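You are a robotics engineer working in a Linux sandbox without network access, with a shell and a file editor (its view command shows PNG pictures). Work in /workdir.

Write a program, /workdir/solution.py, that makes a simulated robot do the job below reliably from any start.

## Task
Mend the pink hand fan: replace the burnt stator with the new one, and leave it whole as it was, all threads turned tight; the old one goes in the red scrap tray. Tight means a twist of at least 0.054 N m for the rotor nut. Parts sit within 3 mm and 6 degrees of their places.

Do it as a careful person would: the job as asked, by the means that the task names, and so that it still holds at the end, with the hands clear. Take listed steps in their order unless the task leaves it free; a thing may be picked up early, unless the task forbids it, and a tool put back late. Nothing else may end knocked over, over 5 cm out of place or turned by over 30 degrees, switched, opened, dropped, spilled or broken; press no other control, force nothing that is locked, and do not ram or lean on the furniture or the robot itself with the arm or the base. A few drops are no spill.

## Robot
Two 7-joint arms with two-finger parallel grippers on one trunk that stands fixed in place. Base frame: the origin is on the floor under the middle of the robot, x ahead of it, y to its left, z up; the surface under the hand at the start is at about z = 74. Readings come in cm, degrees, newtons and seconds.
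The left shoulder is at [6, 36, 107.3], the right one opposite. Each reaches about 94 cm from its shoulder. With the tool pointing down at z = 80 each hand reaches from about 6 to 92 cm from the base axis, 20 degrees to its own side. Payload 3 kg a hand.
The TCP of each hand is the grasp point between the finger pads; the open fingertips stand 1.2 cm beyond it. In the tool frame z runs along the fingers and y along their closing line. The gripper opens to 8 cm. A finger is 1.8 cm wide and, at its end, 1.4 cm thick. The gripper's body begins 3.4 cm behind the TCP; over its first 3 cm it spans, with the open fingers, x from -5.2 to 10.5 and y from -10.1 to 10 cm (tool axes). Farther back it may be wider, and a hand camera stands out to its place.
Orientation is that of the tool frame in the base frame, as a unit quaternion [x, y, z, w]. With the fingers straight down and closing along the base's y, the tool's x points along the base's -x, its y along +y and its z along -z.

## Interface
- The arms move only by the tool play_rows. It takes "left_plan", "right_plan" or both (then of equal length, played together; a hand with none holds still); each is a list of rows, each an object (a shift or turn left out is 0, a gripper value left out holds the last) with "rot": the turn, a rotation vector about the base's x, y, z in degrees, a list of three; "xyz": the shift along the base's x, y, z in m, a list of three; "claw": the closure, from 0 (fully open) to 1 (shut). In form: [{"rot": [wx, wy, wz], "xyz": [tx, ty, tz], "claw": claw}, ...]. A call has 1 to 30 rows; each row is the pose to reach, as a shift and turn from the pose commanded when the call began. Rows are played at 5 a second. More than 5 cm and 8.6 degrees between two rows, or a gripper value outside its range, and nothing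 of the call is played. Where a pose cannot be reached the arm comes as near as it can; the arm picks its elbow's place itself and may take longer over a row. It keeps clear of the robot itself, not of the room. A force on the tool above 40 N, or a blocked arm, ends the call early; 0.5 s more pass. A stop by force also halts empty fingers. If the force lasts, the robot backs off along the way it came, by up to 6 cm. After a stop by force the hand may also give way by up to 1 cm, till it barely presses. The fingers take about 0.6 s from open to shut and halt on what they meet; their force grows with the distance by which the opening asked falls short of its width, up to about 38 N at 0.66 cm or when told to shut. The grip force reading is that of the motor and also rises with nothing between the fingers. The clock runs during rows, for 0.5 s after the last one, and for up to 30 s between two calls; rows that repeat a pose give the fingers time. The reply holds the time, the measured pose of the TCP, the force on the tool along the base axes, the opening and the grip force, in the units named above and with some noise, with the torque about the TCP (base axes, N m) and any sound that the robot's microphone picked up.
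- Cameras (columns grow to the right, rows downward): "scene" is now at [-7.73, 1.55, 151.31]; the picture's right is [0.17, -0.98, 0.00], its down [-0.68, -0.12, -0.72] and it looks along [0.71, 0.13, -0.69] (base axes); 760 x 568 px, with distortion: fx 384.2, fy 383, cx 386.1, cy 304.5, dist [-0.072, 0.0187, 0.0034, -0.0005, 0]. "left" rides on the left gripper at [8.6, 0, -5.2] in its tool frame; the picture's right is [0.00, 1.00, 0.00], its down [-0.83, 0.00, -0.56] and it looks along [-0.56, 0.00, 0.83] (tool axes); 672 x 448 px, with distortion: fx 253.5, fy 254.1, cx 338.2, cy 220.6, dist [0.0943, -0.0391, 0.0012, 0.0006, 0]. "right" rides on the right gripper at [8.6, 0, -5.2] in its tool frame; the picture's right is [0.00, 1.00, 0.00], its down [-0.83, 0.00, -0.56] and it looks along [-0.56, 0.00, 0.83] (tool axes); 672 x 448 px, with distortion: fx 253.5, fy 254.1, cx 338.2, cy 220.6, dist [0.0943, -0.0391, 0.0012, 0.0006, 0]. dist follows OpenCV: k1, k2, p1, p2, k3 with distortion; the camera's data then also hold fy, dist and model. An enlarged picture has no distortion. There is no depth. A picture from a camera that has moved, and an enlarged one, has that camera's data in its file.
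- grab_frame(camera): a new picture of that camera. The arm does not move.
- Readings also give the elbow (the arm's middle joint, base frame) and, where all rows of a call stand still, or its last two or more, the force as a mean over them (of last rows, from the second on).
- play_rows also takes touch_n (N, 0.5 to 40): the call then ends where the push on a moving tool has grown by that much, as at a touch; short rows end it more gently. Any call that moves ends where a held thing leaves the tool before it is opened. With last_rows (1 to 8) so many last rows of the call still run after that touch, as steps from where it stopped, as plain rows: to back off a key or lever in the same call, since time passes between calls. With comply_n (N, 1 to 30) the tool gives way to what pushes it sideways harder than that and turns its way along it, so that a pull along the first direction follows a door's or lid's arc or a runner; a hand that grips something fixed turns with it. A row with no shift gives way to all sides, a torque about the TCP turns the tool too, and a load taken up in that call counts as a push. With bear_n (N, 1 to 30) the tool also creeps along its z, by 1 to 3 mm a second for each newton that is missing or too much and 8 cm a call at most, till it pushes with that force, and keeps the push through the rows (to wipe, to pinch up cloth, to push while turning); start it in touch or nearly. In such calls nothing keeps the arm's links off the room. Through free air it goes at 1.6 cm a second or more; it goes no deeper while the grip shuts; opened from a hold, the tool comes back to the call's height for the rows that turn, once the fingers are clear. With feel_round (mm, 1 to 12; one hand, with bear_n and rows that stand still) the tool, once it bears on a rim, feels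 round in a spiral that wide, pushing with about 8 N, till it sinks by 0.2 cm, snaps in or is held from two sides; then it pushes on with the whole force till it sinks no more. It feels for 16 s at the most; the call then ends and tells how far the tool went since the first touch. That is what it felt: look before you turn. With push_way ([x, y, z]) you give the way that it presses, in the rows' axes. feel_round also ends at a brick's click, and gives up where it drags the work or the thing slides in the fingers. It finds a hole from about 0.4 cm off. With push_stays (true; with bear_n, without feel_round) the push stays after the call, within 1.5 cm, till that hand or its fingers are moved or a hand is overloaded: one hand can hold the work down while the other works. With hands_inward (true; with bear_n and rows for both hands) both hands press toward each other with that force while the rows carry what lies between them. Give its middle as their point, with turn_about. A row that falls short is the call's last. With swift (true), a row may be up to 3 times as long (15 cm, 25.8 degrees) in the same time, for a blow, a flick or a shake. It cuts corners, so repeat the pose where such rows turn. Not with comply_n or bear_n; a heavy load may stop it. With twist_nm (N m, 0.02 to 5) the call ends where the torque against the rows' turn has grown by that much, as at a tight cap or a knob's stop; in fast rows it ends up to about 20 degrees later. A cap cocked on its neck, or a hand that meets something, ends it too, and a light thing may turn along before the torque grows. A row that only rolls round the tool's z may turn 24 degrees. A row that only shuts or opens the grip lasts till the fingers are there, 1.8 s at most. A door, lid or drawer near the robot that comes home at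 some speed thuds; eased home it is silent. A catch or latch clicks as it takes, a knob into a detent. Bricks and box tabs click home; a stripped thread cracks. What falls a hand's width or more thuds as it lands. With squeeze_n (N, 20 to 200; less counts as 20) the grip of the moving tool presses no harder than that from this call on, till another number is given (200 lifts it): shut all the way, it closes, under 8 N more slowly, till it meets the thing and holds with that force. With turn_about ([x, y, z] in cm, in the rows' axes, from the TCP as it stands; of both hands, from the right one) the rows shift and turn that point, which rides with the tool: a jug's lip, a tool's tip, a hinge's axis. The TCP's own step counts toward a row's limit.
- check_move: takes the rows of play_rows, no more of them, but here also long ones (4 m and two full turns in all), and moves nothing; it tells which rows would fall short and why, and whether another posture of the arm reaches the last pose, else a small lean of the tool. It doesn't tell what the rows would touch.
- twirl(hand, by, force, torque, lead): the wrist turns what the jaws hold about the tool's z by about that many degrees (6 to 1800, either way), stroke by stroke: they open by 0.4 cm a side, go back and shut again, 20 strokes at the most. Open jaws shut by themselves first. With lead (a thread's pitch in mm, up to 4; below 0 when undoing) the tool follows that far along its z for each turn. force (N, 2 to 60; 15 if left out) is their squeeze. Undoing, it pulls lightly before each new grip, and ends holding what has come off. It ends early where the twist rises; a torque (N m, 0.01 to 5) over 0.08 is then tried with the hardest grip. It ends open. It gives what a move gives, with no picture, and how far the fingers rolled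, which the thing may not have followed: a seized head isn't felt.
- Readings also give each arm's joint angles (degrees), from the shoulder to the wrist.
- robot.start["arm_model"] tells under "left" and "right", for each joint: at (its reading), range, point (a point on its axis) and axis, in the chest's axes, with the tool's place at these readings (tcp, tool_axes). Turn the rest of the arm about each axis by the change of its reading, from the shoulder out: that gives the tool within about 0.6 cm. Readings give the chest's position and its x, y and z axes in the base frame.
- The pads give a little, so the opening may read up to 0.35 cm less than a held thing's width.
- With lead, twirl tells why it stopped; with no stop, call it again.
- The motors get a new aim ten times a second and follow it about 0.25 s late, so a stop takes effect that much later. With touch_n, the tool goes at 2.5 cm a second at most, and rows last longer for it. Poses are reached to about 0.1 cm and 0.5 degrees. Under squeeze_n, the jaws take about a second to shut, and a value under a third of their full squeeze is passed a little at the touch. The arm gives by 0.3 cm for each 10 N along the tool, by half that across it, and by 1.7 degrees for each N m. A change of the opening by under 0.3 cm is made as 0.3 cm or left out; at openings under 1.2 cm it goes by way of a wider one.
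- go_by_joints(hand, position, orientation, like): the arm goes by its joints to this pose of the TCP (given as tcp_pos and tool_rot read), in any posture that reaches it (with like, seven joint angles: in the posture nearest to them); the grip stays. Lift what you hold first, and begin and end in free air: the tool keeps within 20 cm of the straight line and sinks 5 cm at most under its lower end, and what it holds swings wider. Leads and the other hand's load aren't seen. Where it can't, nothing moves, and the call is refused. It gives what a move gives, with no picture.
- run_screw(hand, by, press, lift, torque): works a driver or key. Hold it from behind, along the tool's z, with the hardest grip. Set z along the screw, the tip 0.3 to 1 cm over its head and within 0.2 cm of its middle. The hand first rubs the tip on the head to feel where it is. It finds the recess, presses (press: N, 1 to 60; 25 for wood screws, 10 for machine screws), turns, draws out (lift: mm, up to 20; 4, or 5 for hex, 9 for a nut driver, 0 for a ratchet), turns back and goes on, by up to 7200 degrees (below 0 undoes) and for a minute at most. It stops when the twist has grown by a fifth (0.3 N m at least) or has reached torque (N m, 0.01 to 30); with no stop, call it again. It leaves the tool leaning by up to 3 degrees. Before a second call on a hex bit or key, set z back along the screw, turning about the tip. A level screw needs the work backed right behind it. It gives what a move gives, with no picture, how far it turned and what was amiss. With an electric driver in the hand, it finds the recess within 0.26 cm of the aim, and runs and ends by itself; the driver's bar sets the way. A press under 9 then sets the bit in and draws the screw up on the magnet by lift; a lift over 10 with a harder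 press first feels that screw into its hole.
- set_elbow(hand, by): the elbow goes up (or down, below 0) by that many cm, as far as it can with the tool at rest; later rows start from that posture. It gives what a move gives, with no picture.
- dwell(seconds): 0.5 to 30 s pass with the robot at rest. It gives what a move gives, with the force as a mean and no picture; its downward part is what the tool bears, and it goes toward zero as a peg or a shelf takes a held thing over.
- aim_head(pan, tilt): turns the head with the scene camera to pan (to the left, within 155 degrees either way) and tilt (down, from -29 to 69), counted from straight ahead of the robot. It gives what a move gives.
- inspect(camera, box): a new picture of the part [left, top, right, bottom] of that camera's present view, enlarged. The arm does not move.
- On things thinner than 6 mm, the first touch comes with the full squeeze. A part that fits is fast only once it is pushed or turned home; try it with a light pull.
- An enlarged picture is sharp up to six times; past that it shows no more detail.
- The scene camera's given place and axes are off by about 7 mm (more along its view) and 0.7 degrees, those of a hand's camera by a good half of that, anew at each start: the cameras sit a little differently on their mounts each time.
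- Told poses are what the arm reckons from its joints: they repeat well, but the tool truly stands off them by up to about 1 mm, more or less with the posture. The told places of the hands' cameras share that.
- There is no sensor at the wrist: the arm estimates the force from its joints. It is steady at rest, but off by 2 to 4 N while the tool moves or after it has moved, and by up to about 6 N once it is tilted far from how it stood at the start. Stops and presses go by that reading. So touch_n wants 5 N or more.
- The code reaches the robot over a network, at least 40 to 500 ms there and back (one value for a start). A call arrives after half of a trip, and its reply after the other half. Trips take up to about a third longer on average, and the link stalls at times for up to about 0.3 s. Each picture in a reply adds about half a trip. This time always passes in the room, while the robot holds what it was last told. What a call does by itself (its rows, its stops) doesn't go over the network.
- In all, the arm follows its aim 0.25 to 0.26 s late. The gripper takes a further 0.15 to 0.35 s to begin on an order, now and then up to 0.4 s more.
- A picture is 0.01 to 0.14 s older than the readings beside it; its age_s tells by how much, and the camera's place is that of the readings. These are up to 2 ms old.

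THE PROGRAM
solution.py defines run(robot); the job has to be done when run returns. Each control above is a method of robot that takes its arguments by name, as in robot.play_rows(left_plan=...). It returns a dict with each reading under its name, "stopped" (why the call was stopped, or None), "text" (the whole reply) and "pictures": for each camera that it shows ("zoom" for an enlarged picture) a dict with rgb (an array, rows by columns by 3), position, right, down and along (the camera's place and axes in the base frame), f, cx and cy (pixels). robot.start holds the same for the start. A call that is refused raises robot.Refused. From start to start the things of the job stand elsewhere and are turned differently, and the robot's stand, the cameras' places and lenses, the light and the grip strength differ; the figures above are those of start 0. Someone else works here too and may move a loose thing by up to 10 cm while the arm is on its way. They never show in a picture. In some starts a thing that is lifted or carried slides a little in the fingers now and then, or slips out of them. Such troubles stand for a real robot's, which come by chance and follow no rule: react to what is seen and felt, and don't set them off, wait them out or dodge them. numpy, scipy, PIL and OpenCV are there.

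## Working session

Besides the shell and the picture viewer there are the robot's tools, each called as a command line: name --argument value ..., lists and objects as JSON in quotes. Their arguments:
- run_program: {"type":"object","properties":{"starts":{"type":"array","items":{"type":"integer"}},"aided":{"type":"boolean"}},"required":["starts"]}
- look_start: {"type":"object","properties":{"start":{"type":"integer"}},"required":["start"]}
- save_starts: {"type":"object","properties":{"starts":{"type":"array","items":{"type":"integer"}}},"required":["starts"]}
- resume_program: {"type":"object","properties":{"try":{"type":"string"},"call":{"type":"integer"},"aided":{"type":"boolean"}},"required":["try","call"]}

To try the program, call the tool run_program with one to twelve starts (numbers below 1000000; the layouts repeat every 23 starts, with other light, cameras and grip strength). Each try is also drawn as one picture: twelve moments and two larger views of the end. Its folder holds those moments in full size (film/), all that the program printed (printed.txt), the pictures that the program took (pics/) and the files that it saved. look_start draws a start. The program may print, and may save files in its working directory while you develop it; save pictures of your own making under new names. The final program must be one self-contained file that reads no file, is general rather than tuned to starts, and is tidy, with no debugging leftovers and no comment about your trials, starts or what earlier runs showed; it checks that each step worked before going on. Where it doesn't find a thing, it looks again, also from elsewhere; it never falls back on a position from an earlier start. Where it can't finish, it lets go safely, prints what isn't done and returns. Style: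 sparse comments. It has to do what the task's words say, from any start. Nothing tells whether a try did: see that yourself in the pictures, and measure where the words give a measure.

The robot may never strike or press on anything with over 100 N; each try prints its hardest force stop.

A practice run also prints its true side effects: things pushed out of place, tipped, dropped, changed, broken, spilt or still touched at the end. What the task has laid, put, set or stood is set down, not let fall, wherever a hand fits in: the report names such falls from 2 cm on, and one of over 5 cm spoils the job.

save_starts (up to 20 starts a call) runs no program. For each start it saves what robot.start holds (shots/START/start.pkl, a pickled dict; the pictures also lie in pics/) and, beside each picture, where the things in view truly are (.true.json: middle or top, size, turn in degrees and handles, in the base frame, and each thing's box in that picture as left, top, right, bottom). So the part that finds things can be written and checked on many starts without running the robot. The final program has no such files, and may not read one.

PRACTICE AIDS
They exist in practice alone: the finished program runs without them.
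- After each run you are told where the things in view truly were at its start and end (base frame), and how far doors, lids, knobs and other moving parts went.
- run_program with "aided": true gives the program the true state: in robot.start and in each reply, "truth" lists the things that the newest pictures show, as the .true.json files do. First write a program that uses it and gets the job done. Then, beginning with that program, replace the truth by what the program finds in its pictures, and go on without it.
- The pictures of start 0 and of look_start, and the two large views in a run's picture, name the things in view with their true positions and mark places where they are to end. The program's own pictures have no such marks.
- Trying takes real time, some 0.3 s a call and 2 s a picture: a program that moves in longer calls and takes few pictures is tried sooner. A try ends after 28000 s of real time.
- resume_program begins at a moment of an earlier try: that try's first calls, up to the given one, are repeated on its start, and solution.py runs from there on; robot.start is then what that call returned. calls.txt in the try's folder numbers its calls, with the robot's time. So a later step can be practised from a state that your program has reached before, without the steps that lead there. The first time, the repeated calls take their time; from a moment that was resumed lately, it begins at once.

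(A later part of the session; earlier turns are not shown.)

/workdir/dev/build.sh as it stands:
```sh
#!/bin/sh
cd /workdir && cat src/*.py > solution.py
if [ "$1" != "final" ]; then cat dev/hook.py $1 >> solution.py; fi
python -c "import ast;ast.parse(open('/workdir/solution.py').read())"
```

```bash
cd /workdir; dev/build.sh final; wc solution.py; sed -n 1,420p solution.py
```

```text
 1376  8117 67258 solution.py
"""Replace the burnt stator of the pink hand fan and close the fan again.

Lengths are in cm and angles in degrees, in the base frame unless said otherwise.
"""
import copy
import time
from collections import defaultdict, namedtuple
from contextlib import suppress
from itertools import product

import cv2
import numpy as np
from scipy.ndimage import gaussian_filter, gaussian_filter1d, maximum_filter
from scipy.optimize import least_squares
from scipy.spatial.transform import Rotation

BENCH, BENCH_FRONT = 74.0, 35.0
UP = np.array([0.0, 0.0, 1.0])
NO_ERROR = np.zeros(6)


class Trouble(Exception):
    """A step can't be done."""


class Mishap(Trouble):
    """The part in work is not where it should be, and was last near the given place."""

    def __init__(self, message, place):
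        super().__init__(message)
        self.place = place


def at(xy, z):
    return np.array([xy[0], xy[1], z], float)


def way(angle):
    a = np.radians(angle)
    return np.stack([np.cos(a), np.sin(a), 0 * a], -1)


def bearing(v):
    return np.degrees(np.arctan2(v[1], v[0]))


def apart(a, b):
    return np.linalg.norm(np.asarray(a)[..., :2] - np.asarray(b)[..., :2], axis=-1)


def unit(v):
    return v / np.linalg.norm(v)


def tilt(normal):
    return np.degrees(np.arctan2(np.hypot(*normal[:2]), normal[2]))


def tipped(normal):
    """Axes with z along the normal and a level y."""
    return Rotation.from_euler('ZY', [bearing(normal), tilt(normal)], degrees=True).as_matrix()


def wrap(angle, period=360.0):
    return (angle + period / 2) % period - period / 2


def attitude(yaw, lean=0.0, roll=0.0):
    """Tool axes. All zero: fingers down, camera toward the robot; lean tips the fingers toward the yaw."""
    return Rotation.from_euler('ZYZ', [yaw, -lean, roll], degrees=True).as_matrix() @ np.diag([-1.0, 1.0, -1.0])


def circle(radius, height=0.0, arc=180, step=0, count=72):
    """Edge points of a level circle: x, y, z, the bearing of the normal, how far round from the
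    far side the edge shows, and the sign of the outward step in brightness (0 for either)."""
    return np.array([[*(radius * way(b))[:2], height, b, arc, step] for b in np.arange(count) * 360 / count])


def rectangle(length, width):
    sides = zip((0, 90, 180, 270), (length, width) * 2, (width, length) * 2)
    return np.array([[*(out / 2 * way(b) + t * long * way(b + 90))[:2], 0, b, 180, 0]
                     for b, out, long in sides for t in np.linspace(-0.45, 0.45, 20)])


# A face of a part: its edges, and the radius and the range of redness of a plain ring on it.
Face = namedtuple('Face', 'outline ring tint')
GREY, GREEN, BROWN, COPPER = (-0.12, 0.18), (-9, -0.12), (-0.2, 0.5), (-0.12, 9)


class Part:
    """A round part. Its place and its outline refer to the middle of its top face; a second face is its underside.
    Step is the grain in which it is looked for, and above the height of the TCP over the top in a grip.
    A pattern (depth under the top, radii, repeats in a turn) shows how it is turned."""

    def __init__(self, name, faces, step, radius, height, seat, width, opening, above, pattern=None):
        self.name, self.faces, self.outline, self.step, self.pattern = name, faces, faces[0].outline, step, pattern
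        self.radius, self.height, self.seat = radius, height, BENCH + seat
        self.width, self.opening, self.above = width, opening, above


GUARD = Part('guard', [Face(np.r_[circle(3.75, -1.18, step=1), circle(4.59, -1.25, arc=100), circle(1.43, count=36),
                                  circle(1.55, -0.12, count=36)], 1.0, GREY)],
             step=0.04, radius=4.6, height=1.9, seat=6.55, width=3.0, opening=4.8, above=0.5)
NUT = Part('nut', [Face(np.r_[circle(0.726), circle(0.868, -0.14)], 0.55, GREY),
                   Face(np.r_[circle(0.27, count=48), circle(0.88)], 0.57, GREY)],
           step=0.02, radius=1.0, height=1.0, seat=5.92, width=1.82, opening=2.8, above=0.45)
ROTOR = Part('rotor', [Face(np.r_[circle(0.284, -0.03, step=1, count=36), circle(1.42),
                                  circle(1.52, -0.1)], 0.85, GREY)],
             step=0.025, radius=3.6, height=1.95, seat=4.75, width=2.96, opening=4.0, above=0.52,
             pattern=(1.3, [2.8, 3.0, 3.2], 5))
STATOR_TOP = np.r_[circle(0.44, step=1, count=36), circle(0.6, step=-1, count=36),
                   circle(1.03, step=1, count=48), circle(1.18, step=-1, count=48)]
STATOR_BOARD = np.r_[circle(0.42, count=36), circle(1.2, count=48)]
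BURNT, NEW = (Part(name, [Face(STATOR_TOP, 0.8, coils), Face(STATOR_BOARD, 0.8, board)], step=0.025, radius=1.2,
                   height=1.03, seat=3.71, width=2.3, opening=3.2, above=0.42, pattern=(0, [1.08, 1.13], 6))
              for name, coils, board in (('burnt stator', BROWN, BROWN), ('new stator', COPPER, GREEN)))
LABEL, LABEL_Z, LABEL_TO_AXIS = rectangle(3.0, 2.1), BENCH + 4.4, 9.8
RIM, RIM_Z = np.r_[circle(4.03, step=1, count=120), circle(4.52, 0.06, arc=70)], BENCH + 4.95
BASKET_Z, SHAFT_TOP, PITCH, THREAD = BENCH + 1.6, BENCH + 5.7, 0.08, 6 * 360
NUT_START = NUT.seat + PITCH * THREAD / 360


class View:
    """A picture with its camera, corrected by the camera's mounting error."""

    def __init__(self, picture, error=NO_ERROR):
        self.picture = picture
        self.rgb = cv2.GaussianBlur(np.asarray(picture['rgb'], np.float32), (0, 0), 0.7)
        self.focal = np.array([picture['f'], picture.get('fy', picture['f'])])
        self.middle = np.array([picture['cx'], picture['cy']])
        self.dist = np.array(picture.get('dist', np.zeros(5)), float)
        self.told = Rotation.from_matrix(np.array([picture[k] for k in ('right', 'down', 'along')]).T).as_matrix()
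        self.correct(error)

    def correct(self, error):
        self.origin = np.array(self.picture['position'], float) + self.told @ error[:3]
        self.axes = self.told @ Rotation.from_rotvec(error[3:], degrees=True).as_matrix()

    def rays(self, points):
        return (np.asarray(points, float) - self.origin) @ self.axes

    def onto(self, rays, z):
        d = rays @ self.axes.T
        return self.origin + d * ((z - self.origin[2]) / d[..., 2:])

    def pixels(self, points):
        return project(self.rays(points), self.focal, self.middle, self.dist)

    def sample(self, points):
        """Colours at a 2-d array of points; NaN outside the picture."""
        uv = self.pixels(points).astype(np.float32)
        return cv2.remap(self.rgb, uv[..., 0], uv[..., 1], cv2.INTER_LINEAR, borderValue=[np.nan] * 3)


def project(rays, focal, middle, dist):
    x, y = np.moveaxis(np.clip(rays[..., :2] / np.maximum(rays[..., 2:], 1e-3), -3, 3), -1, 0)
    k1, k2, p1, p2, _ = dist
    r = np.minimum(x * x + y * y, 2.6)
    g = 1 + r * (k1 + r * k2)
    return np.stack([x * g + 2 * p1 * x * y + p2 * (r + 2 * x * x),
                     y * g + 2 * p2 * x * y + p1 * (r + 2 * y * y)], -1) * focal + middle


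def path(poses, step):
    """Straight lines through poses (x, y, z, yaw, lean, roll), cut into rows; the first pose is left out."""
    pieces = []
    for start, end in zip(poses, poses[1:]):
        shift, turn = np.linalg.norm((end - start)[:3]), np.abs(end - start)[3:].sum()
        rolling = turn > 100 and shift < 0.3 and not (start[4] or end[4])
        count = max(1, int(np.ceil(max(shift / step, turn / (20 if rolling else 7.5)) - 1e-6)))
        pieces.append(np.linspace(start, end, count + 1)[1:])
    return np.concatenate(pieces)


class Hand:
    """One arm. It moves to absolute poses, and adds to twists how far it turns the parts that it holds."""

    def __init__(self, robot, name, twists):
        self.robot, self.name, self.twists = robot, name, twists
        self.side = 1 if name == 'left' else -1
        self.shoulder = np.array(robot.start['chest position']) + robot.start['arm_model'][name]['point'][0]
        self.read(robot.start)
        self.aim, self.aim_axes = self.tcp, self.axes
        self.angles = np.array([self.yaw, 0.0, 0.0])
        self.lens = View(robot.start['pictures'][name])
        self.mount = (self.lens.origin - self.tcp) @ self.axes, self.axes.T @ self.lens.told
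        self.error = NO_ERROR
        self.load, self.held, self.hang = None, np.zeros(3), 0.0

    def read(self, reply):
        self.reply = reply
        self.tcp = np.array(reply[self.name + '_tcp_pos'], float)
        self.axes = Rotation.from_quat(reply[self.name + '_tool_rot']).as_matrix()
        self.yaw = bearing(-self.axes[:, 0])
        self.opening = reply[self.name + '_gripper_width']
        self.force = np.array(reply[self.name + '_ft_force'], float)

    def heard(self, *sounds):
        lines = [line for line in self.reply['text'].splitlines() if 'heard' in line]
        return any(sound in line for line in lines for sound in sounds)

    def play(self, rows, **options):
        self.read(self.robot.play_rows(**{self.name + '_plan': rows}, **options))
        stopped = self.reply['stopped']
        if stopped or 'bear_n' in options:
            self.aim, self.aim_axes = self.tcp, self.axes
        if self.load and (self.opening < self.load.width - 0.45 or 'left the tool' in (stopped or '')):
            self.aim, self.aim_axes = self.tcp, self.axes
            raise Mishap(f'the {self.unload().name} slipped out of the fingers', self.tcp)
        return stopped

    def unload(self):
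        part, self.load = self.load, None
        if part:
            self.twists[part] += self.yaw
        return part

    def row(self, pose, opening):
        turn = Rotation.from_matrix(attitude(*pose[3:]) @ self.aim_axes.T)
        row = {'xyz': ((pose[:3] - self.aim) / 100).tolist(), 'rot': turn.as_rotvec(degrees=True).tolist()}
        return row if opening is None else {**row, 'claw': 1 - opening / 8}

    def follow(self, poses, opening=None, **options):
        """Play the poses; returns whether something stopped the hand on its way."""
        for batch in np.array_split(poses, -(-len(poses) // 30)):
            try:
                stopped = self.play([self.row(pose, opening) for pose in batch], **options)
            finally:
                passed = [*batch[::-1, 3:], self.angles]
                self.angles = min(passed, key=lambda a: np.linalg.norm(attitude(*a) - self.axes))
            place = batch[-1, :3]
            if stopped or np.linalg.norm(self.tcp - place) > 0.6:
                self.aim, self.aim_axes = self.tcp, self.axes
                return True
            self.angles = batch[-1, 3:]
            self.aim, self.aim_axes = place + 0.3 * (self.tcp - place), attitude(*self.angles)
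        return False

    def move(self, point=None, yaw=None, lean=None, roll=None, step=4.0, **options):
        angles = [old if new is None else new for old, new in zip(self.angles, (yaw, lean, roll))]
        end = np.r_[self.aim if point is None else point, angles]
        return self.follow(path([np.r_[self.aim, self.angles], end], step), **options)

    def held_up(self):
        return Trouble(f'the {self.name} hand was held up: {self.reply["stopped"] or "out of reach"}')

    def go(self, *pose, **options):
        if self.move(*pose, **options):
            raise self.held_up()

    def lower(self, z, step=0.15):
        """Sink till the hand touches something or the TCP is at z; returns whether it touched."""
        return self.move(at(self.aim, z), step=step, touch_n=5)

    def open(self, opening):
        self.unload()
        self.play([{'claw': 1 - opening / 8}])

    def grip(self, part, squeeze=20):
        self.play([{'claw': 1.0}], squeeze_n=squeeze)
        if abs(self.opening - part.width) < 0.25:
            self.load, self.held, self.hang = part, np.array([0, 0, part.above]), part.above + part.height
            self.twists[part] -= self.yaw
        return self.load is part

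    def spare_reach(self, point, axes):
        """How much farther the wrist could get from the shoulder in that pose."""
        to_shoulder = self.shoulder - (point - 20.7 * axes[:, 2])
        along = to_shoulder @ axes[:, 2]
        return 71.9 - np.hypot(np.sqrt((to_shoulder ** 2).sum(-1) - along ** 2) - 8.8, along)

    def yaw_range(self, point):
        return sorted(bearing(point - self.shoulder) + self.side * np.array([80, -180]))

    def view(self, take):
        """Take a picture once the hand has settled; it also tells where the hand has come to rest."""
        time.sleep(0.3)
        picture = take()
        view = View(picture, self.error)
        self.axes = view.told @ self.mount[1].T
        self.tcp = picture['position'] - self.axes @ self.mount[0]
        return view

    def look(self):
        return self.view(lambda: self.robot.grab_frame(camera=self.name)['pictures'][self.name])

    def zoom(self, point, radius):
        """An enlarged picture of what lies within radius of the point."""
        ray = ((point - self.tcp) @ self.axes - self.mount[0]) @ self.mount[1]
        height, width = self.lens.rgb.shape[:2]
        size = np.array([width, height])
        half = np.clip(self.lens.focal[0] * radius / ray[2] / height, 1 / 12, 1 / 2) * size
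        middle = np.clip(project(ray, self.lens.focal, self.lens.middle, self.lens.dist), half, size - half)
        box = np.r_[middle - half, middle + half].round().astype(int).tolist()
        return self.view(lambda: self.robot.inspect(camera=self.name, box=box)['pictures']['zoom'])


def grid(centre, half, step):
    g = np.arange(-round(half / step), round(half / step) + 1) * step
    return centre + np.stack([*np.meshgrid(g, g, indexing='ij'), np.zeros((len(g), len(g)))], -1)


def gradients(rgb, sigma=1):
    """Slopes of the colours' logarithms along the two axes of a picture."""
    level = np.log(rgb + 20)
    return [12 * sigma * np.nan_to_num(gaussian_filter(level, (sigma, sigma, 0), order=order))
            for order in ((1, 0, 0), (0, 1, 0))]


def redness(rgb):
    return np.log((rgb[..., 0] + 8) / (rgb[..., 1] + 8))


def blueness(rgb):
    return np.log((rgb[..., 2] + 8) / (rgb[..., 1] + 8))


def is_mat(rgb):
    return (redness(rgb) < -0.17) & (blueness(rgb) < 0.17)


def blobs(mask):
    count, labels = cv2.connectedComponents(mask.astype(np.uint8))
    return [labels == i for i in range(1, count)]


def find_fixture(view):
    """Rough place of the red label on the fan's handle and the fan's heading, or None."""
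    points = grid(np.array([65, 0, LABEL_Z]), 45, 0.25)
    rgb = view.sample(points)
    along, across = np.meshgrid(np.arange(-10, 16.5, 1), np.arange(-10, 10.5, 1))
    plate = (np.abs(across) < 5.5) & (along > -5.5)
    around = (np.abs(across) > 7.5) | (along < -7.5)
    red = gaussian_filter(np.nan_to_num(redness(rgb)), 3)
    best, found = 1.6, None
    for label in points[(red == maximum_filter(red, 15)) & (red > 0.1)]:
        for heading in range(-60, 61, 4):
            mat = is_mat(view.sample(at(label, BENCH + 0.5) + along[..., None] * way(heading)
                                     + across[..., None] * way(heading + 90)))
            score = 1 - mat[plate].mean() + mat[around].mean() - abs(heading) / 2000
            if score > best:
                best, found = score, (label, heading)
    return found


def facing(outline, view, centre, turn):
    """Offsets, normals and brightness steps of the edge points that show in this view."""
    angle = np.abs(wrap(outline[:, 3] + turn - bearing(centre - view.origin)))
    shown = outline[angle <= outline[:, 4]]
    return Rotation.from_euler('z', turn, degrees=True).apply(shown[:, :3]), way(shown[:, 3] + turn), shown[:, 5]


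def search(view, outline, near, within, turns, step):
    """The best match of the outline on a level grid around near: score, centre and turn."""
    k = int(within / step)
    half = (k + 2) * step + np.linalg.norm(outline[:, :2], axis=1).max()
    slopes = {height: gradients(view.sample(grid(near + height * UP, half, step))) for height in set(outline[:, 2])}
    best = (-1, near, 0)
    for turn in turns:
        offsets, normals, signs = facing(outline, view, near, turn)
        total = 0
        for offset, (nx, ny, _), sign in zip(offsets, normals, signs):
            i, j = round(half / step) + np.round(offset[:2] / step).astype(int)
            height = min(slopes, key=lambda h: abs(h - offset[2]))
            dx, dy = (s[i - k:i + k + 1, j - k:j + k + 1] for s in slopes[height])
            across, along = dx * nx + dy * ny, dy * nx - dx * ny
            strength = np.maximum(sign * across.mean(2), 0) if sign else np.abs(across).max(2)
            total = total + np.tanh(strength) - 0.7 * np.tanh(np.abs(along).max(2))
        i, j = np.unravel_index(total.argmax(), total.shape)
        if total.max() / len(signs) > best[0]:
            best = (total.max() / len(signs), near + step * np.array([i - k, j - k, 0]), turn)
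    return best


def trace(view, points, normals, signs, reach):
    """The picture's edges next to the points, along their normals, and which of them were found."""
    step = np.linalg.norm(points.mean(0) - view.origin) / view.focal[0] / 2
    shifts = np.arange(-int(reach / step) - 6, int(reach / step) + 7) * step
    tangents = np.cross(UP, normals)
    profiles = np.mean([view.sample((points + t * step * tangents)[:, None] + shifts[:, None] * normals[:, None])
                        for t in (-4, -2, 0, 2, 4)], axis=0)
    slope = np.nan_to_num(gaussian_filter1d(profiles, 1.6, axis=1, order=1, mode='nearest'))
    strength = np.linalg.norm(slope, axis=2) * (signs[:, None] * slope.sum(2) >= 0)
    before, here, after = strength[:, :-2], strength[:, 1:-1], strength[:, 2:]
    nearness = np.exp(-(shifts[1:-1] / reach) ** 2) * (np.abs(shifts[1:-1]) <= reach)
    merit = ((here > before) & (here >= after) & (here > 0.6)) * np.sqrt(here) * nearness
    best = np.arange(len(points)), merit.argmax(1)
    fraction = 0.5 * (before - after)[best] / np.minimum((before - 2 * here + after)[best], -1e-6)
    return points + normals * (shifts[1:-1][best[1]] + np.clip(fraction, -1, 1) * step)[:, None], merit[best] > 0


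class Sighting:
    """Where an outline lies in a view. Its height is taken from its size as far as depth (cm) allows."""

    def __init__(self, view, outline, near, within, depth=0.02, turns=(0,), step=0.03):
        self.view, near = view, np.array(near, float)
        sight = (near - view.origin) / (near - view.origin)[2]
        size = np.linalg.norm(outline[:, :2], axis=1).max()
        rung = 2 * step * (view.origin - near)[2] / size
        lifts = np.arange(-int(depth / rung + 0.5), int(depth / rung + 0.5) + 1) * rung
        self.score, self.centre, self.turn = max(
            (search(view, outline, near + lift * sight, within, turns, step) for lift in lifts), key=lambda m: m[0])
        self.share = 0.0
        for reach in (3 * step, 2 * step, 1.3 * step):
            offsets, normals, signs = facing(outline, view, self.centre, self.turn)
            edges, found = trace(view, self.centre + offsets, normals, signs, reach)
            if found.sum() < 8:
                return
            rays, offsets, normals = view.rays(edges[found]), offsets[found], normals[found]

            def misfit(x):
                expected = x[:3] + offsets + np.radians(x[3]) * np.cross(UP, offsets)
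                shift = view.onto(rays, x[2] + offsets[:, 2:]) - expected
                return np.r_[(shift * normals).sum(1) / (step / 3), 3 * (x[2] - near[2]) / depth, x[3] / 5]

            fit = least_squares(misfit, np.r_[self.centre, 0], loss=robust_but_for(2))
            self.centre, self.turn = fit.x[:3], self.turn + fit.x[3]
            self.share = (np.abs(fit.fun[:-2]) < 1.5).sum() / len(signs)
```

```bash
cd /workdir; sed -n 420,900p solution.py
```

```text
def robust_but_for(last):
    """Cauchy loss for least_squares that leaves the last residuals, the priors, squared."""
    def loss(z):
        rho = np.array([np.log1p(z), 1 / (1 + z), -1 / (1 + z) ** 2])
        rho[:, -last:] = [z[-last:], np.ones(last), np.zeros(last)]
        return rho
    return loss


def mounting_error(sightings):
    """The camera's error of place and turn that makes its sightings of the label agree, and their scatter."""
    views, rays = [copy.copy(s.view) for s in sightings], [s.view.rays(s.centre) for s in sightings]

    def misfit(x):
        out = [x[:3] / 0.6, x[3:6] / 0.4]
        for view, ray in zip(views, rays):
            view.correct(x[:6])
            off = view.rays(at(x[6:], LABEL_Z)) - ray
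            out.append((off - 0.7 * ray * (ray @ off) / (ray @ ray)) / 0.015)
        return np.concatenate(out)

    fit = least_squares(misfit, np.r_[NO_ERROR, sightings[0].centre[:2]], loss='soft_l1', f_scale=2)
    return fit.x[:6], at(fit.x[6:], LABEL_Z), np.abs(fit.fun[6:]).max() * 0.015


def bright_bearing(view, top, depth, radii, order, arc=180):
    """Bearing of a bright place of a pattern that repeats order times round a ring, on the camera's side."""
    bearings = bearing(view.origin - top) + np.arange(-arc, arc, 2.0)
    level = np.log(view.sample(top - depth * UP + np.array(radii)[:, None, None] * way(bearings)).mean(2) + 20).mean(0)
    wave = np.nansum((level - np.nanmean(level)) * np.exp(1j * order * np.radians(bearings)))
    return np.degrees(np.angle(wave)) / order


def bench_plan(view, centre, half, step, z=BENCH):
    """Points of a level grid and their colours; NaN where the picture ends or the fingers begin."""
    points = grid(at(centre, z), half, step)
    rgb, rays = view.sample(points), view.rays(points)
    rgb[rays[..., 1] > 0.24 * rays[..., 2]] = np.nan
    return points, rgb


def find_box(view, near, within, top, coloured, area):
    """Middle and long direction of a coloured box on the bench, or None."""
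    masks = []
    for z in (top, BENCH + 0.2):
        points, rgb = bench_plan(view, near, within, 0.2, z)
        masks.append(cv2.morphologyEx(coloured(rgb).astype(np.uint8), cv2.MORPH_CLOSE, np.ones((3, 3))))
    for blob in sorted(blobs(masks[0] & masks[1]), key=np.sum, reverse=True)[:3]:
        middle, size, angle = cv2.minAreaRect(points[blob][:, :2].astype(np.float32))
        if 0.6 < size[0] * size[1] / area < 1.3 and blob.sum() * 0.2 ** 2 > 0.5 * area:
            return at(middle, BENCH), angle + (90 if size[1] > size[0] else 0)
    return None


def find_tray(view, near, within):
    return find_box(view, near, within, BENCH + 3, lambda rgb: redness(rgb) > 0.55, 125)


def dark_area(view, middle, long):
    """How much of the tray's floor is covered by something dark that is not red."""
    along, across = np.meshgrid(np.arange(-5.4, 5.5, 0.2), np.arange(-4, 4.1, 0.2))
    rgb = view.sample(at(middle, BENCH + 1.2) + along[..., None] * way(long) + across[..., None] * way(long + 90))
    return ((rgb[..., 0] < 0.5 * np.nanmedian(rgb[..., 0])) & (redness(rgb) < 0.7)).sum() * 0.2 ** 2


def find_leaflet(view, axis, heading):
    """Middle, backward direction and half width of the foot of the stand behind the fan, or None."""
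    ahead, across = np.meshgrid(np.arange(8, 26, 0.2), np.arange(-40, 40, 0.5))
    points = at(axis, BENCH) + ahead[..., None] * way(heading) + across[..., None] * way(heading + 90)
    rgb = view.sample(points)
    board = cv2.erode((~is_mat(rgb) & np.isfinite(rgb[..., 0])).astype(np.uint8), np.ones((1, 17)), anchor=(0, 0))
    rays = view.rays(points)
    board[rays[..., 1] > 0.24 * rays[..., 2]] = 0
    feet = np.array([p[b.argmax()] for p, b in zip(points, board) if b.any() and not b[0]])
    best = []
    for a, b in zip(feet, feet[16:]):
        on_line = feet[np.abs(np.cross(feet - a, b - a)[:, 2]) < 0.4 * apart(a, b)]
        best = max(best, on_line, key=len)
    if len(best) < 24:
        return None
    along = np.linalg.svd(best - best.mean(0))[2][0]
    ends = (best - best.mean(0)) @ along
    back = heading + wrap(bearing(along) + 90 - heading, 180)
    return best.mean(0) + along * (ends.min() + ends.max()) / 2, back, np.ptp(ends) / 2


def lumps(view, centre, part):
    """Places where something of about the part's size stands out from the plain mat, likeliest first."""
    points, rgb = bench_plan(view, centre, 38, 0.2, BENCH + part.height / 2)
    dx, dy = gradients(rgb)
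    xx, xy, yy = (gaussian_filter((a * b).sum(2), 3 * part.radius) for a, b in ((dx, dx), (dx, dy), (dy, dy)))
    score = xx + yy - np.hypot(xx - yy, 2 * xy)
    peaks = (score == maximum_filter(score, int(15 * part.radius))) & (score > 0.52)
    ring = (part.radius + np.array([1.2, 2]))[:, None, None] * way(np.arange(0, 360, 10))
    return [point for point in points[peaks][np.argsort(-score[peaks])]
            if (redness(view.sample(point + ring)) < -0.08).mean() > 0.55]


class EdgeMaps:
    """For each pixel of an undistorted view: how well an edge runs in each of twelve directions, and its redness."""

    def __init__(self, view, blur, near):
        dy, dx = gradients(view.rgb, blur * view.focal[0] / view.rays(near)[2])
        strength = np.array([np.tanh(np.abs(dx * c + dy * s).max(2)) for c, s, _ in way(np.arange(0, 180, 15))])
        layers = np.r_[np.roll(strength, 6, 0) - 0.7 * strength, [redness(view.rgb)]]
        self.view, self.layers = view, np.pad(layers, ((0, 0), (1, 1), (1, 1))).astype(np.float32)

    def look_up(self, middles, offsets, tangents=None):
        """Edges along the tangents, or else the redness, at each offset from each middle."""
        view, layer = self.view, 12
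        centres, offsets = view.rays(middles).astype(np.float32), (offsets @ view.axes).astype(np.float32)
        if tangents is not None:
            rays, tangents = centres.mean(0) + offsets, tangents @ view.axes
            layer = np.round(bearing((tangents - rays * tangents[:, 2:] / rays[:, 2:]).T) / 15).astype(int) % 12
        x, y, z = (centres[:, i, None] + offsets[:, i] for i in range(3))
        u = np.clip(x / z * view.focal[0] + view.middle[0] + 1.5, 0, self.layers.shape[2] - 1).astype(int)
        v = np.clip(y / z * view.focal[1] + view.middle[1] + 1.5, 0, self.layers.shape[1] - 1).astype(int)
        return self.layers[layer, v, u]


def pose_match(all_maps, part, middles, normal, thin=1):
    """How well the views show the part at each of the middles, its top facing along the normal."""
    total, count, off_colour, lift = 0, 60 / thin, [], part.height / 2 * UP
    for maps, (face, flip) in product(all_maps, zip(part.faces, (1, -1))):
        outline, axes = face.outline[::thin], tipped(normal) * [1, flip, flip]
        sight, walls = unit(maps.view.origin - middles.mean(0)), way(outline[:, 3]) @ axes.T
        in_view = axes[:, 2] @ sight > 0.2
        shown = in_view | (apart(outline, 0 * UP) > 0.45 * part.width) & (walls @ sight > 0.2)
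        edges = maps.look_up(middles, (outline[shown, :3] + lift) @ axes.T, np.cross(axes[:, 2], walls[shown]))
        total, count = total + edges.sum(1), count + shown.sum()
        if in_view:
            red = maps.look_up(middles, (face.ring * way(np.arange(0, 360, 10 * thin)) + lift) @ axes.T)
            off_colour.append((red != np.clip(red, *face.tint)).mean(1))
    return total / count - 0.5 * np.mean(off_colour or [1], axis=0)


def find_pose(views, part, middles, step):
    """Score, middle and normal of the part's best match in any posture near one of the middles."""
    rises = 1 - (np.arange(120) + 0.5) / 60
    normals = np.r_[[UP, -UP], way(137.508 * np.arange(120)) * np.sqrt(1 - rises ** 2)[:, None] + rises[:, None] * UP]
    coarse, fine = ([EdgeMaps(view, blur, middles.mean(0)) for view in views] for blur in (step / 2, 0.05))
    guesses, matches = [], []
    for normal in normals if len(part.faces) == 2 else normals[normals[:, 2] > 0.3]:
        scores = pose_match(coarse, part, middles, normal, thin=4)
        for _ in range(3):
            guesses.append((scores.max(), middles[scores.argmax()], normal))
            scores[np.linalg.norm(middles - guesses[-1][1], axis=1) < 1] = -1
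    shifts = np.array(list(product((0, -1, 1), repeat=3)))
    for _, middle, normal in sorted(guesses, key=lambda g: -g[0])[:25]:
        for maps, size in zip([coarse] * 2 + [fine] * 5, (0.6, 0.4, 0.3, 0.3, 0.2, 0.15, 0.1)):
            places = middle + size * step * shifts
            leans = [unit(n) for n in normal + 0.25 * size * shifts[::3] @ tipped(normal).T]
            scores = np.array([pose_match(maps, part, places, lean) for lean in leans])
            i, j = np.unravel_index(scores.argmax(), scores.shape)
            normal, middle = leans[i], places[j]
        matches.append((scores.max(), middle, normal))
    return max(matches, key=lambda m: m[0])


Block = namedtuple('Block', 'centre heading length width top radius bore slope', defaults=(0.0, 0.0, 0.0))
LEANS = sorted(range(-40, 41, 2), key=abs)


def post(centre, radius, top, bore=0.0):
    return Block(centre, 0, 0, 0, top, radius, bore)


def corner_distance(a, b):
    """Signed distance from a square corner, given those from its two sides."""
    return np.hypot(np.maximum(a, 0), np.maximum(b, 0)) + np.minimum(np.maximum(a, b), 0)


def clearance(points, blocks):
    """Distance of each point from the nearest block. A block's length and width are half sizes."""
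    least = np.full(points.shape[:-1], 99.0)
    for b in blocks:
        offset = points - at(b.centre, BENCH)
        along = np.abs(offset @ way(b.heading) - b.slope * offset[..., 2]) - b.length
        across = np.abs(offset @ way(b.heading + 90)) - b.width
        level = corner_distance(along, across)
        level = np.maximum(level - b.radius, b.bore - level) if b.bore else level - b.radius
        least = np.minimum(least, corner_distance(level, points[..., 2] - b.top))
    return least


def box_points(*spans, pitch=1.5):
    lines = [np.linspace(a, b, int(np.ceil(abs(b - a) / pitch)) + 1) for a, b in spans]
    points = np.stack(np.meshgrid(*lines), -1).reshape(-1, 3)
    return points[np.any([np.isin(points[:, i], span) for i, span in enumerate(spans)], axis=0)]


# The gripper's housing, its flange, the two things that stand out from it, and the wrist, in tool axes.
HOUSING = np.r_[box_points((-2.4, 2.4), (-10.2, 10.2), (-6, -3.5)),
                box_points((-3.2, 3.2), (-10.2, 10.2), (-11, -8), pitch=3.3),
                box_points((-5.3, -3), (-1.9, 1.9), (-8.4, -4.2)),
                box_points((7, 10.7), (-2, 2), (-8.4, -4.8)),
                box_points((-5, 5), (-5, 5), (-28, -11), pitch=5)]
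FINGER = np.r_[box_points((-0.9, 0.9), (0, 1.4), (-0.6, 1.2), pitch=0.9), box_points((-1, 1), (0.5, 2.1), (-1.6, -1.6)),
               box_points((-1.4, 1.4), (1, 2.9), (-3.4, -2.6))]


def finger_points(opening):
    finger = FINGER + [0, opening / 2, 0]
    return np.r_[finger, finger * [1, -1, 1]]


def hand_clearance(points, axes, opening, blocks):
    """How far the hand stays from the blocks with its TCP at each point, and its housing from the bench."""
    housing, fingers = (points[..., None, :] + shape @ axes.T for shape in (HOUSING, finger_points(opening)))
    return np.min([clearance(housing, blocks).min(-1), clearance(fingers, blocks).min(-1),
                   housing[..., 2].min(-1) - BENCH], axis=0)


def lowest_clear(hand, poses, blocks):
    """For each pose the least height at which the hand and its load pass over the blocks."""
    part = hand.load
    under = -(hand.hang if part else 1.2) * UP
    load = under + np.r_[np.zeros((1, 3)), (part.radius if part else 0) * way(np.arange(0, 360, 20))]
    ladder = BENCH + 3.2 - under[2] + np.arange(0, 16, 0.4)
    heights = []
    for pose in poses:
        points = at(pose, 0) + ladder[:, None] * UP
        room = np.minimum(hand_clearance(points, attitude(*pose[3:]), hand.opening, blocks),
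                          clearance(points[:, None] + load, blocks).min(-1))
        heights.append(ladder[np.minimum(room, 0.9).argmax()])
    return maximum_filter(heights, 3)


def grip_point(spots, part, yaw, lean):
    """The TCP for gripping the part with its top at the spot, the fingertips clear of what it stands on."""
    axes = attitude(yaw, lean)
    rise = max(part.above, 0.2 - 1.2 * axes[2, 2] + 0.9 * abs(axes[2, 0]) - part.height)
    return spots - 0.9 * axes[:, 2] * [1, 1, 0] + rise * UP


def plan_grip(hand, part, spots, blocks, yaw_wish, leans=LEANS):
    """The best pose for holding the part at one of the spots (the first ones preferred): merit, spot, yaw, lean."""
    spots, best = np.array(spots), (-np.inf, None, 0, 0)
    low, high = hand.yaw_range(spots[0])
    yaws = [y for y in yaw_wish + np.arange(-360, 360, 5 if len(spots) == 1 else 15) if low - 5 <= y <= high + 5]
    for lean in leans:
        for yaw in sorted(yaws, key=lambda y: abs(y - yaw_wish)):
            axes, points = attitude(yaw, lean), grip_point(spots, part, yaw, lean)
            reach = hand.spare_reach(points, axes)
            cost = (0.5 * bool(lean) + abs(lean) / 30 + abs(yaw - yaw_wish) / 600 + np.arange(len(spots)) / 80
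                    + np.maximum(0.5 - reach, 0))
            within = (reach > 0.05) & (-cost > best[0])
            if not within.any():
                continue
            room = hand_clearance(points[within], axes, part.opening, blocks)
            merit = np.where(room > -0.3, 2 * np.minimum(room - 1.3, 0) - cost[within], -np.inf)
            if merit.max() > best[0]:
                best = (merit.max(), spots[within][merit.argmax()], yaw, lean)
    return best


def plan_righting(hand, part, middle, normal, blocks):
    """The best way to grip the part as it lies and tip it toward upright: merit, TCP, yaw, lean and last lean."""
    best, opening, small = (-np.inf, None, 0, 0, 0), part.width + 0.6, len(part.faces) == 2
    top = middle + normal * part.height / 2
    offsets = np.array([[x, 0, z] for x in (0, -0.3, 0.3, -0.6, 0.6) for z in (0.5, 0.7, 0.9, 1.05)])
    low, high = hand.yaw_range(middle)
    yaws = [y for y in bearing(normal) + np.arange(-540, 540, 10) if low - 5 <= y <= high + 5]
    for lean, yaw in product(sorted(range(-50, 31, 5), key=abs), yaws):
        axes, ahead = attitude(yaw, lean), np.degrees(np.arctan2(normal @ way(yaw), normal[2]))
        askew = abs(axes[:, 1] @ normal)
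        last = min(np.clip(lean + ahead, -50, 30), -50, 30, key=lambda end: abs(wrap(ahead + lean - end)))
        points = (middle if small else top - 0.3 * normal) - offsets @ axes.T
        cost = (abs(wrap(ahead + lean - last)) / 15 + 6 * askew + (abs(lean) + abs(last)) / 150
                + np.abs(offsets) @ [0.5, 0, 1] + 30 * np.maximum(0.5 - hand.spare_reach(points, axes), 0))
        if askew > 0.25 or -cost.min() < best[0]:
            continue
        fingers = points[:, None] + finger_points(part.width) @ axes.T
        room = np.min([hand_clearance(points, axes, opening, blocks), clearance(fingers, blocks).min(1),
                       fingers[..., 2].min(1) - BENCH + 0.1], axis=0)
        if not small:
            room = np.minimum(room, ((fingers - top) @ normal).min(1) + 1.0)
        merit = np.where(room > -0.2, 8 * np.minimum(room - 0.25, 0) - cost, -np.inf)
        if merit.max() > best[0]:
            best = (merit.max(), points[merit.argmax()], yaw, lean, last)
    return best

CROSSING_Z = BENCH + 10


class Bench:
    """What stands where, and how the hands get about, find loose parts, take them and set them down."""

    def __init__(self, robot):
        self.robot = robot
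        self.lies, self.marks, self.twists = {}, {}, defaultdict(float)
        self.hands = [Hand(robot, name, self.twists) for name in ('left', 'right')]
        self.worker, self.holder = self.hands
        self.axis = self.heading = self.tray = None
        self.fixed, self.overviews = [], []
        self.fitted = [BURNT, ROTOR, NUT, GUARD]

    def fixture(self):
        back = -way(self.heading)
        return [post(self.axis, 4.65, RIM_Z + 0.1, bore=4.0), post(self.axis, 5.4, BENCH + 2.8, bore=4.0),
                post(self.axis, 4.6, BASKET_Z), post(self.axis, 1.2, NEW.seat - NEW.height),
                Block(self.axis + 8.7 * back, self.heading, 4.4, 2.6, LABEL_Z + 0.1),
                Block(self.axis + 4.2 * back, self.heading, 11.4, 7.1, BENCH + 0.85)]

    def blocks(self, without=None, shaft=True):
        if self.axis is None:
            return []
        blocks = self.fixed + self.fixture() + [post(self.axis, 0.3, SHAFT_TOP)] * shaft
        if self.tray:
            middle, long = self.tray
            for b, out, half in zip((0, 90, 180, 270), (6.2, 4.7) * 2, (5, 6.5) * 2):
                blocks.append(Block(middle + out * way(long + b), long + b, 0.35, half, BENCH + 3))
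        for part, top in {**{p: at(self.axis, p.seat) for p in self.fitted}, **self.lies}.items():
            if part is not without:
                blocks += [post(top, part.width / 2, top[2]), post(top, part.radius, top[2] - 0.75)]
        return blocks

    def travel(self, hand, point, yaw, lean=0.0):
        """Rise, cross over clear of everything, and come down to the point. A load is kept low."""
        top = max(CROSSING_Z, min(max(point[2], hand.aim[2]), CROSSING_Z + 4))
        here = np.r_[at(hand.aim, max(top, hand.aim[2])), hand.angles]
        there = np.r_[at(point, max(top, point[2])), yaw, lean, 0]
        detours = [[], [np.r_[there[:3], here[3:]]], [np.r_[here[:3], there[3:]]]]
        if self.axis is not None:
            inward = at(self.axis - 12 * way(self.heading), top + 2)
            detours.append([np.r_[inward, here[3:]], np.r_[inward, there[3:]]])
        blocks = self.blocks()

        def room(poses):
            return min(min(hand_clearance(p[:3], attitude(*p[3:]), hand.opening, self.fixed), 1.5)
                       + 5 * min(hand.spare_reach(p[:3], attitude(*p[3:])) - 0.1, 0) for p in poses)

        poses = max((path([here, here, *detour, there], 2 if hand.load else 3.5) for detour in detours), key=room)
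        poses[:, 2] = np.maximum(lowest_clear(hand, poses, blocks), 0 if hand.load else poses[:, 2])
        if hand.follow(path([np.r_[hand.aim, hand.angles], poses[0], *poses, poses[-1], np.r_[point, there[3:]]], 3.6)):
            raise hand.held_up()

    def rest(self, hand):
        place = np.array([42, 44 * hand.side, BENCH + 26])
        if np.linalg.norm(hand.aim - place) > 1:
            self.travel(hand, place, 0)

    def use(self, hand):
        """Get the other hand out of the way and this one's camera ready."""
        self.rest(self.holder if hand is self.worker else self.worker)
        if hand.error is NO_ERROR:
            self.calibrate(hand, at(self.axis - LABEL_TO_AXIS * way(self.heading), LABEL_Z), self.heading)

    def find_fan(self):
        found = find_fixture(View(self.robot.start['pictures']['scene']))
        for hand in self.hands:
            self.rest(hand)
        for pan, tilt in ((0, 45), (20, 45), (-20, 45), (0, 58)):
            if found:
                break
            self.robot.aim_head(pan=pan, tilt=tilt)
            found = find_fixture(View(self.robot.grab_frame(camera='scene')['pictures']['scene']))
        if not found:
            raise Trouble('the fan is not to be seen')
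        return found

    def calibrate(self, hand, label, heading):
        """Find the hand camera's mounting error from views of the label; returns the label's place and turn."""
        hand.open(8)
        for shift, height in ((0, 12), (-4, 15), (4, 15)):
            self.travel(hand, label + shift * way(heading) + height * UP, heading)
            seen = Sighting(hand.zoom(label, 6), LABEL, label, 5, 1.6, heading + np.arange(-12, 13, 4), 0.07)
            if seen.share > 0.7:
                break
        else:
            raise Trouble('the label on the fan is not to be seen')
        label, heading = at(seen.centre, LABEL_Z), seen.turn
        sightings = []
        for turn, height in ((0, 12), (0, 4), (-90, 4), (-180, 4), (-180, 12), (-135, 8), (-45, 8), (45, 6)):
            hand.go(label + height * UP, heading + turn * hand.side)
            seen = Sighting(View(hand.zoom(label, 3).picture), LABEL, label, 2.2, 1.6, [heading], 0.045)
            if seen.share > 0.7:
                sightings.append(seen)
            if len(sightings) >= 5:
                hand.error, label, scatter = mounting_error(sightings)
                if scatter < 0.06:
                    return label, np.median([s.turn for s in sightings])
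        raise Trouble(f'the {hand.name} camera gives no steady view of the fan')

    def survey(self):
        label, heading = self.find_fan()
        self.worker, self.holder = sorted(self.hands, key=lambda h: apart(h.shoulder, label))
        hand = self.worker
        label, self.heading = self.calibrate(hand, label, heading)
        self.axis, self.marks[NEW] = label + LABEL_TO_AXIS * way(self.heading), self.heading + 30
        for back, turn in ((1, -180), (3, 0)):
            hand.go(at(self.axis - back * way(self.heading), BENCH + 22), self.heading + turn * hand.side)
            self.overviews.append(hand.look())
        leaflet = find_leaflet(self.overviews[1], self.axis, self.heading)
        if leaflet:
            foot, back, half = leaflet
            self.fixed.append(Block(foot + 9.7 * way(back), back, 10, max(44 - half, half), BENCH + 27, slope=0.35))
        peg = find_box(self.overviews[1], self.axis, 30, BENCH + 0.4, lambda rgb: blueness(rgb) > 0.3, 25)
        if peg:
            self.fixed += [Block(*peg, 2.6, 2.6, BENCH + 0.5), post(peg[0], 0.5, BENCH + 1.2)]
        self.seek_tray(self.axis, self.overviews[::-1])
        self.seek(NEW, self.axis, self.overviews)

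    def sight(self, hand, part, near, within, depth=0.02, step=None):
        size = np.abs(part.outline[:, 0]).max()
        view = hand.zoom(near + part.outline[:, 2].min() * UP, size + within + depth / 2 + 0.3)
        return Sighting(view, part.outline, near, within, depth, step=step or part.step)

    def hover(self, hand, point, height, turn=0):
        """Take the hand above the point, or as near to that as it comes with ease."""
        stand, toward = at(point, BENCH + height), bearing(point - hand.shoulder)
        yaw = toward + turn * hand.side
        for _ in range(60):
            if hand.spare_reach(stand, attitude(yaw)) > 1 and hand_clearance(stand, attitude(yaw), 8, self.fixed) > 3:
                break
            stand = stand - way(toward)
        with suppress(Trouble):
            self.travel(hand, stand, yaw)

    def looks_around(self, hand, near, views=()):
        """The given views, then new ones from above the place and from all over the bench."""
        yield from views
        stands = [np.array([x, y, 0.0]) for x in (50, 70) for y in (-24, 0, 24)]
        for stand in [near] + sorted(stands, key=lambda s: apart(s, near)):
            for turn in (0, -160):
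                self.hover(hand, stand, 20, turn)
                yield hand.look()

    def seek_tray(self, near, views=()):
        for view in self.looks_around(self.worker, near, views):
            self.tray = find_tray(view, near, 42)
            if self.tray:
                return
        raise Trouble('the scrap tray is not to be found')

    def seek(self, part, near, views=()):
        """Find the part, and unless it stands well on the mat or sits on the thread, stand it on the mat."""
        doubted = self.lies.pop(part, np.full(3, np.inf))
        for _ in range(8):
            middle, normal = self.scour(part, near, views)
            on_shaft = apart(middle, self.axis) < 0.4 and tilt(normal) < 12
            if on_shaft:
                middle, normal = at(self.axis, middle[2]), UP
            top = middle + normal * part.height / 2
            on_mat = tilt(normal) < 12 and top[2] < BENCH + part.height + 0.2 and apart(top, doubted) > 0.6
            if on_mat or on_shaft and part is NUT:
                self.lies[part] = top
                return
            near, views = self.set_upright(part, middle, normal), ()
        raise Trouble(f'the {part.name} will not stand upright')

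    def scour(self, part, near, views):
        """Look for the part on its seat, on the mat and on the things about; returns its middle and normal."""
        self.use(self.worker)
        self.worker.open(8)
        tried, matches, stations = [], [(0, None, None)], []
        if not views:
            found = apart(near, self.axis) < 6 and self.identify(part, at(self.axis, part.seat + 0.2), 0.6, 0.6)
            if found:
                return found[1:]
            stations = [near, *(self.axis + 6.5 * way(self.heading + np.array([-75, 75, 180])))]
            stations.sort(key=lambda s: -apart(s, near))
        for view in self.looks_around(self.worker, near, views):
            for lump in lumps(view, near, part):
                if self.unexplained(view, lump) and all(apart(lump, t) > 2 for t in tried):
                    tried.append(lump)
                    found = self.identify(part, at(lump, BENCH + part.height), 1.5) or self.examine(part, lump, 2.5)
                    if found[0] > 0.42:
                        return found[1:]
                    matches.append(found)
            if stations:
                matches.append(self.examine(part, stations.pop(), 6.5))
            best = max(matches, key=lambda m: m[0])
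            if best[0] > (0.42 if stations else 0.36):
                return best[1:]
        raise Trouble(f'the {part.name} is not to be found')

    def unexplained(self, view, point):
        """Whether the point is on the bench and nothing that is known stands there or hides it."""
        sight = point + np.arange(0, 6, 0.5)[:, None] * (view.origin - point) / (view.origin - point)[2]
```

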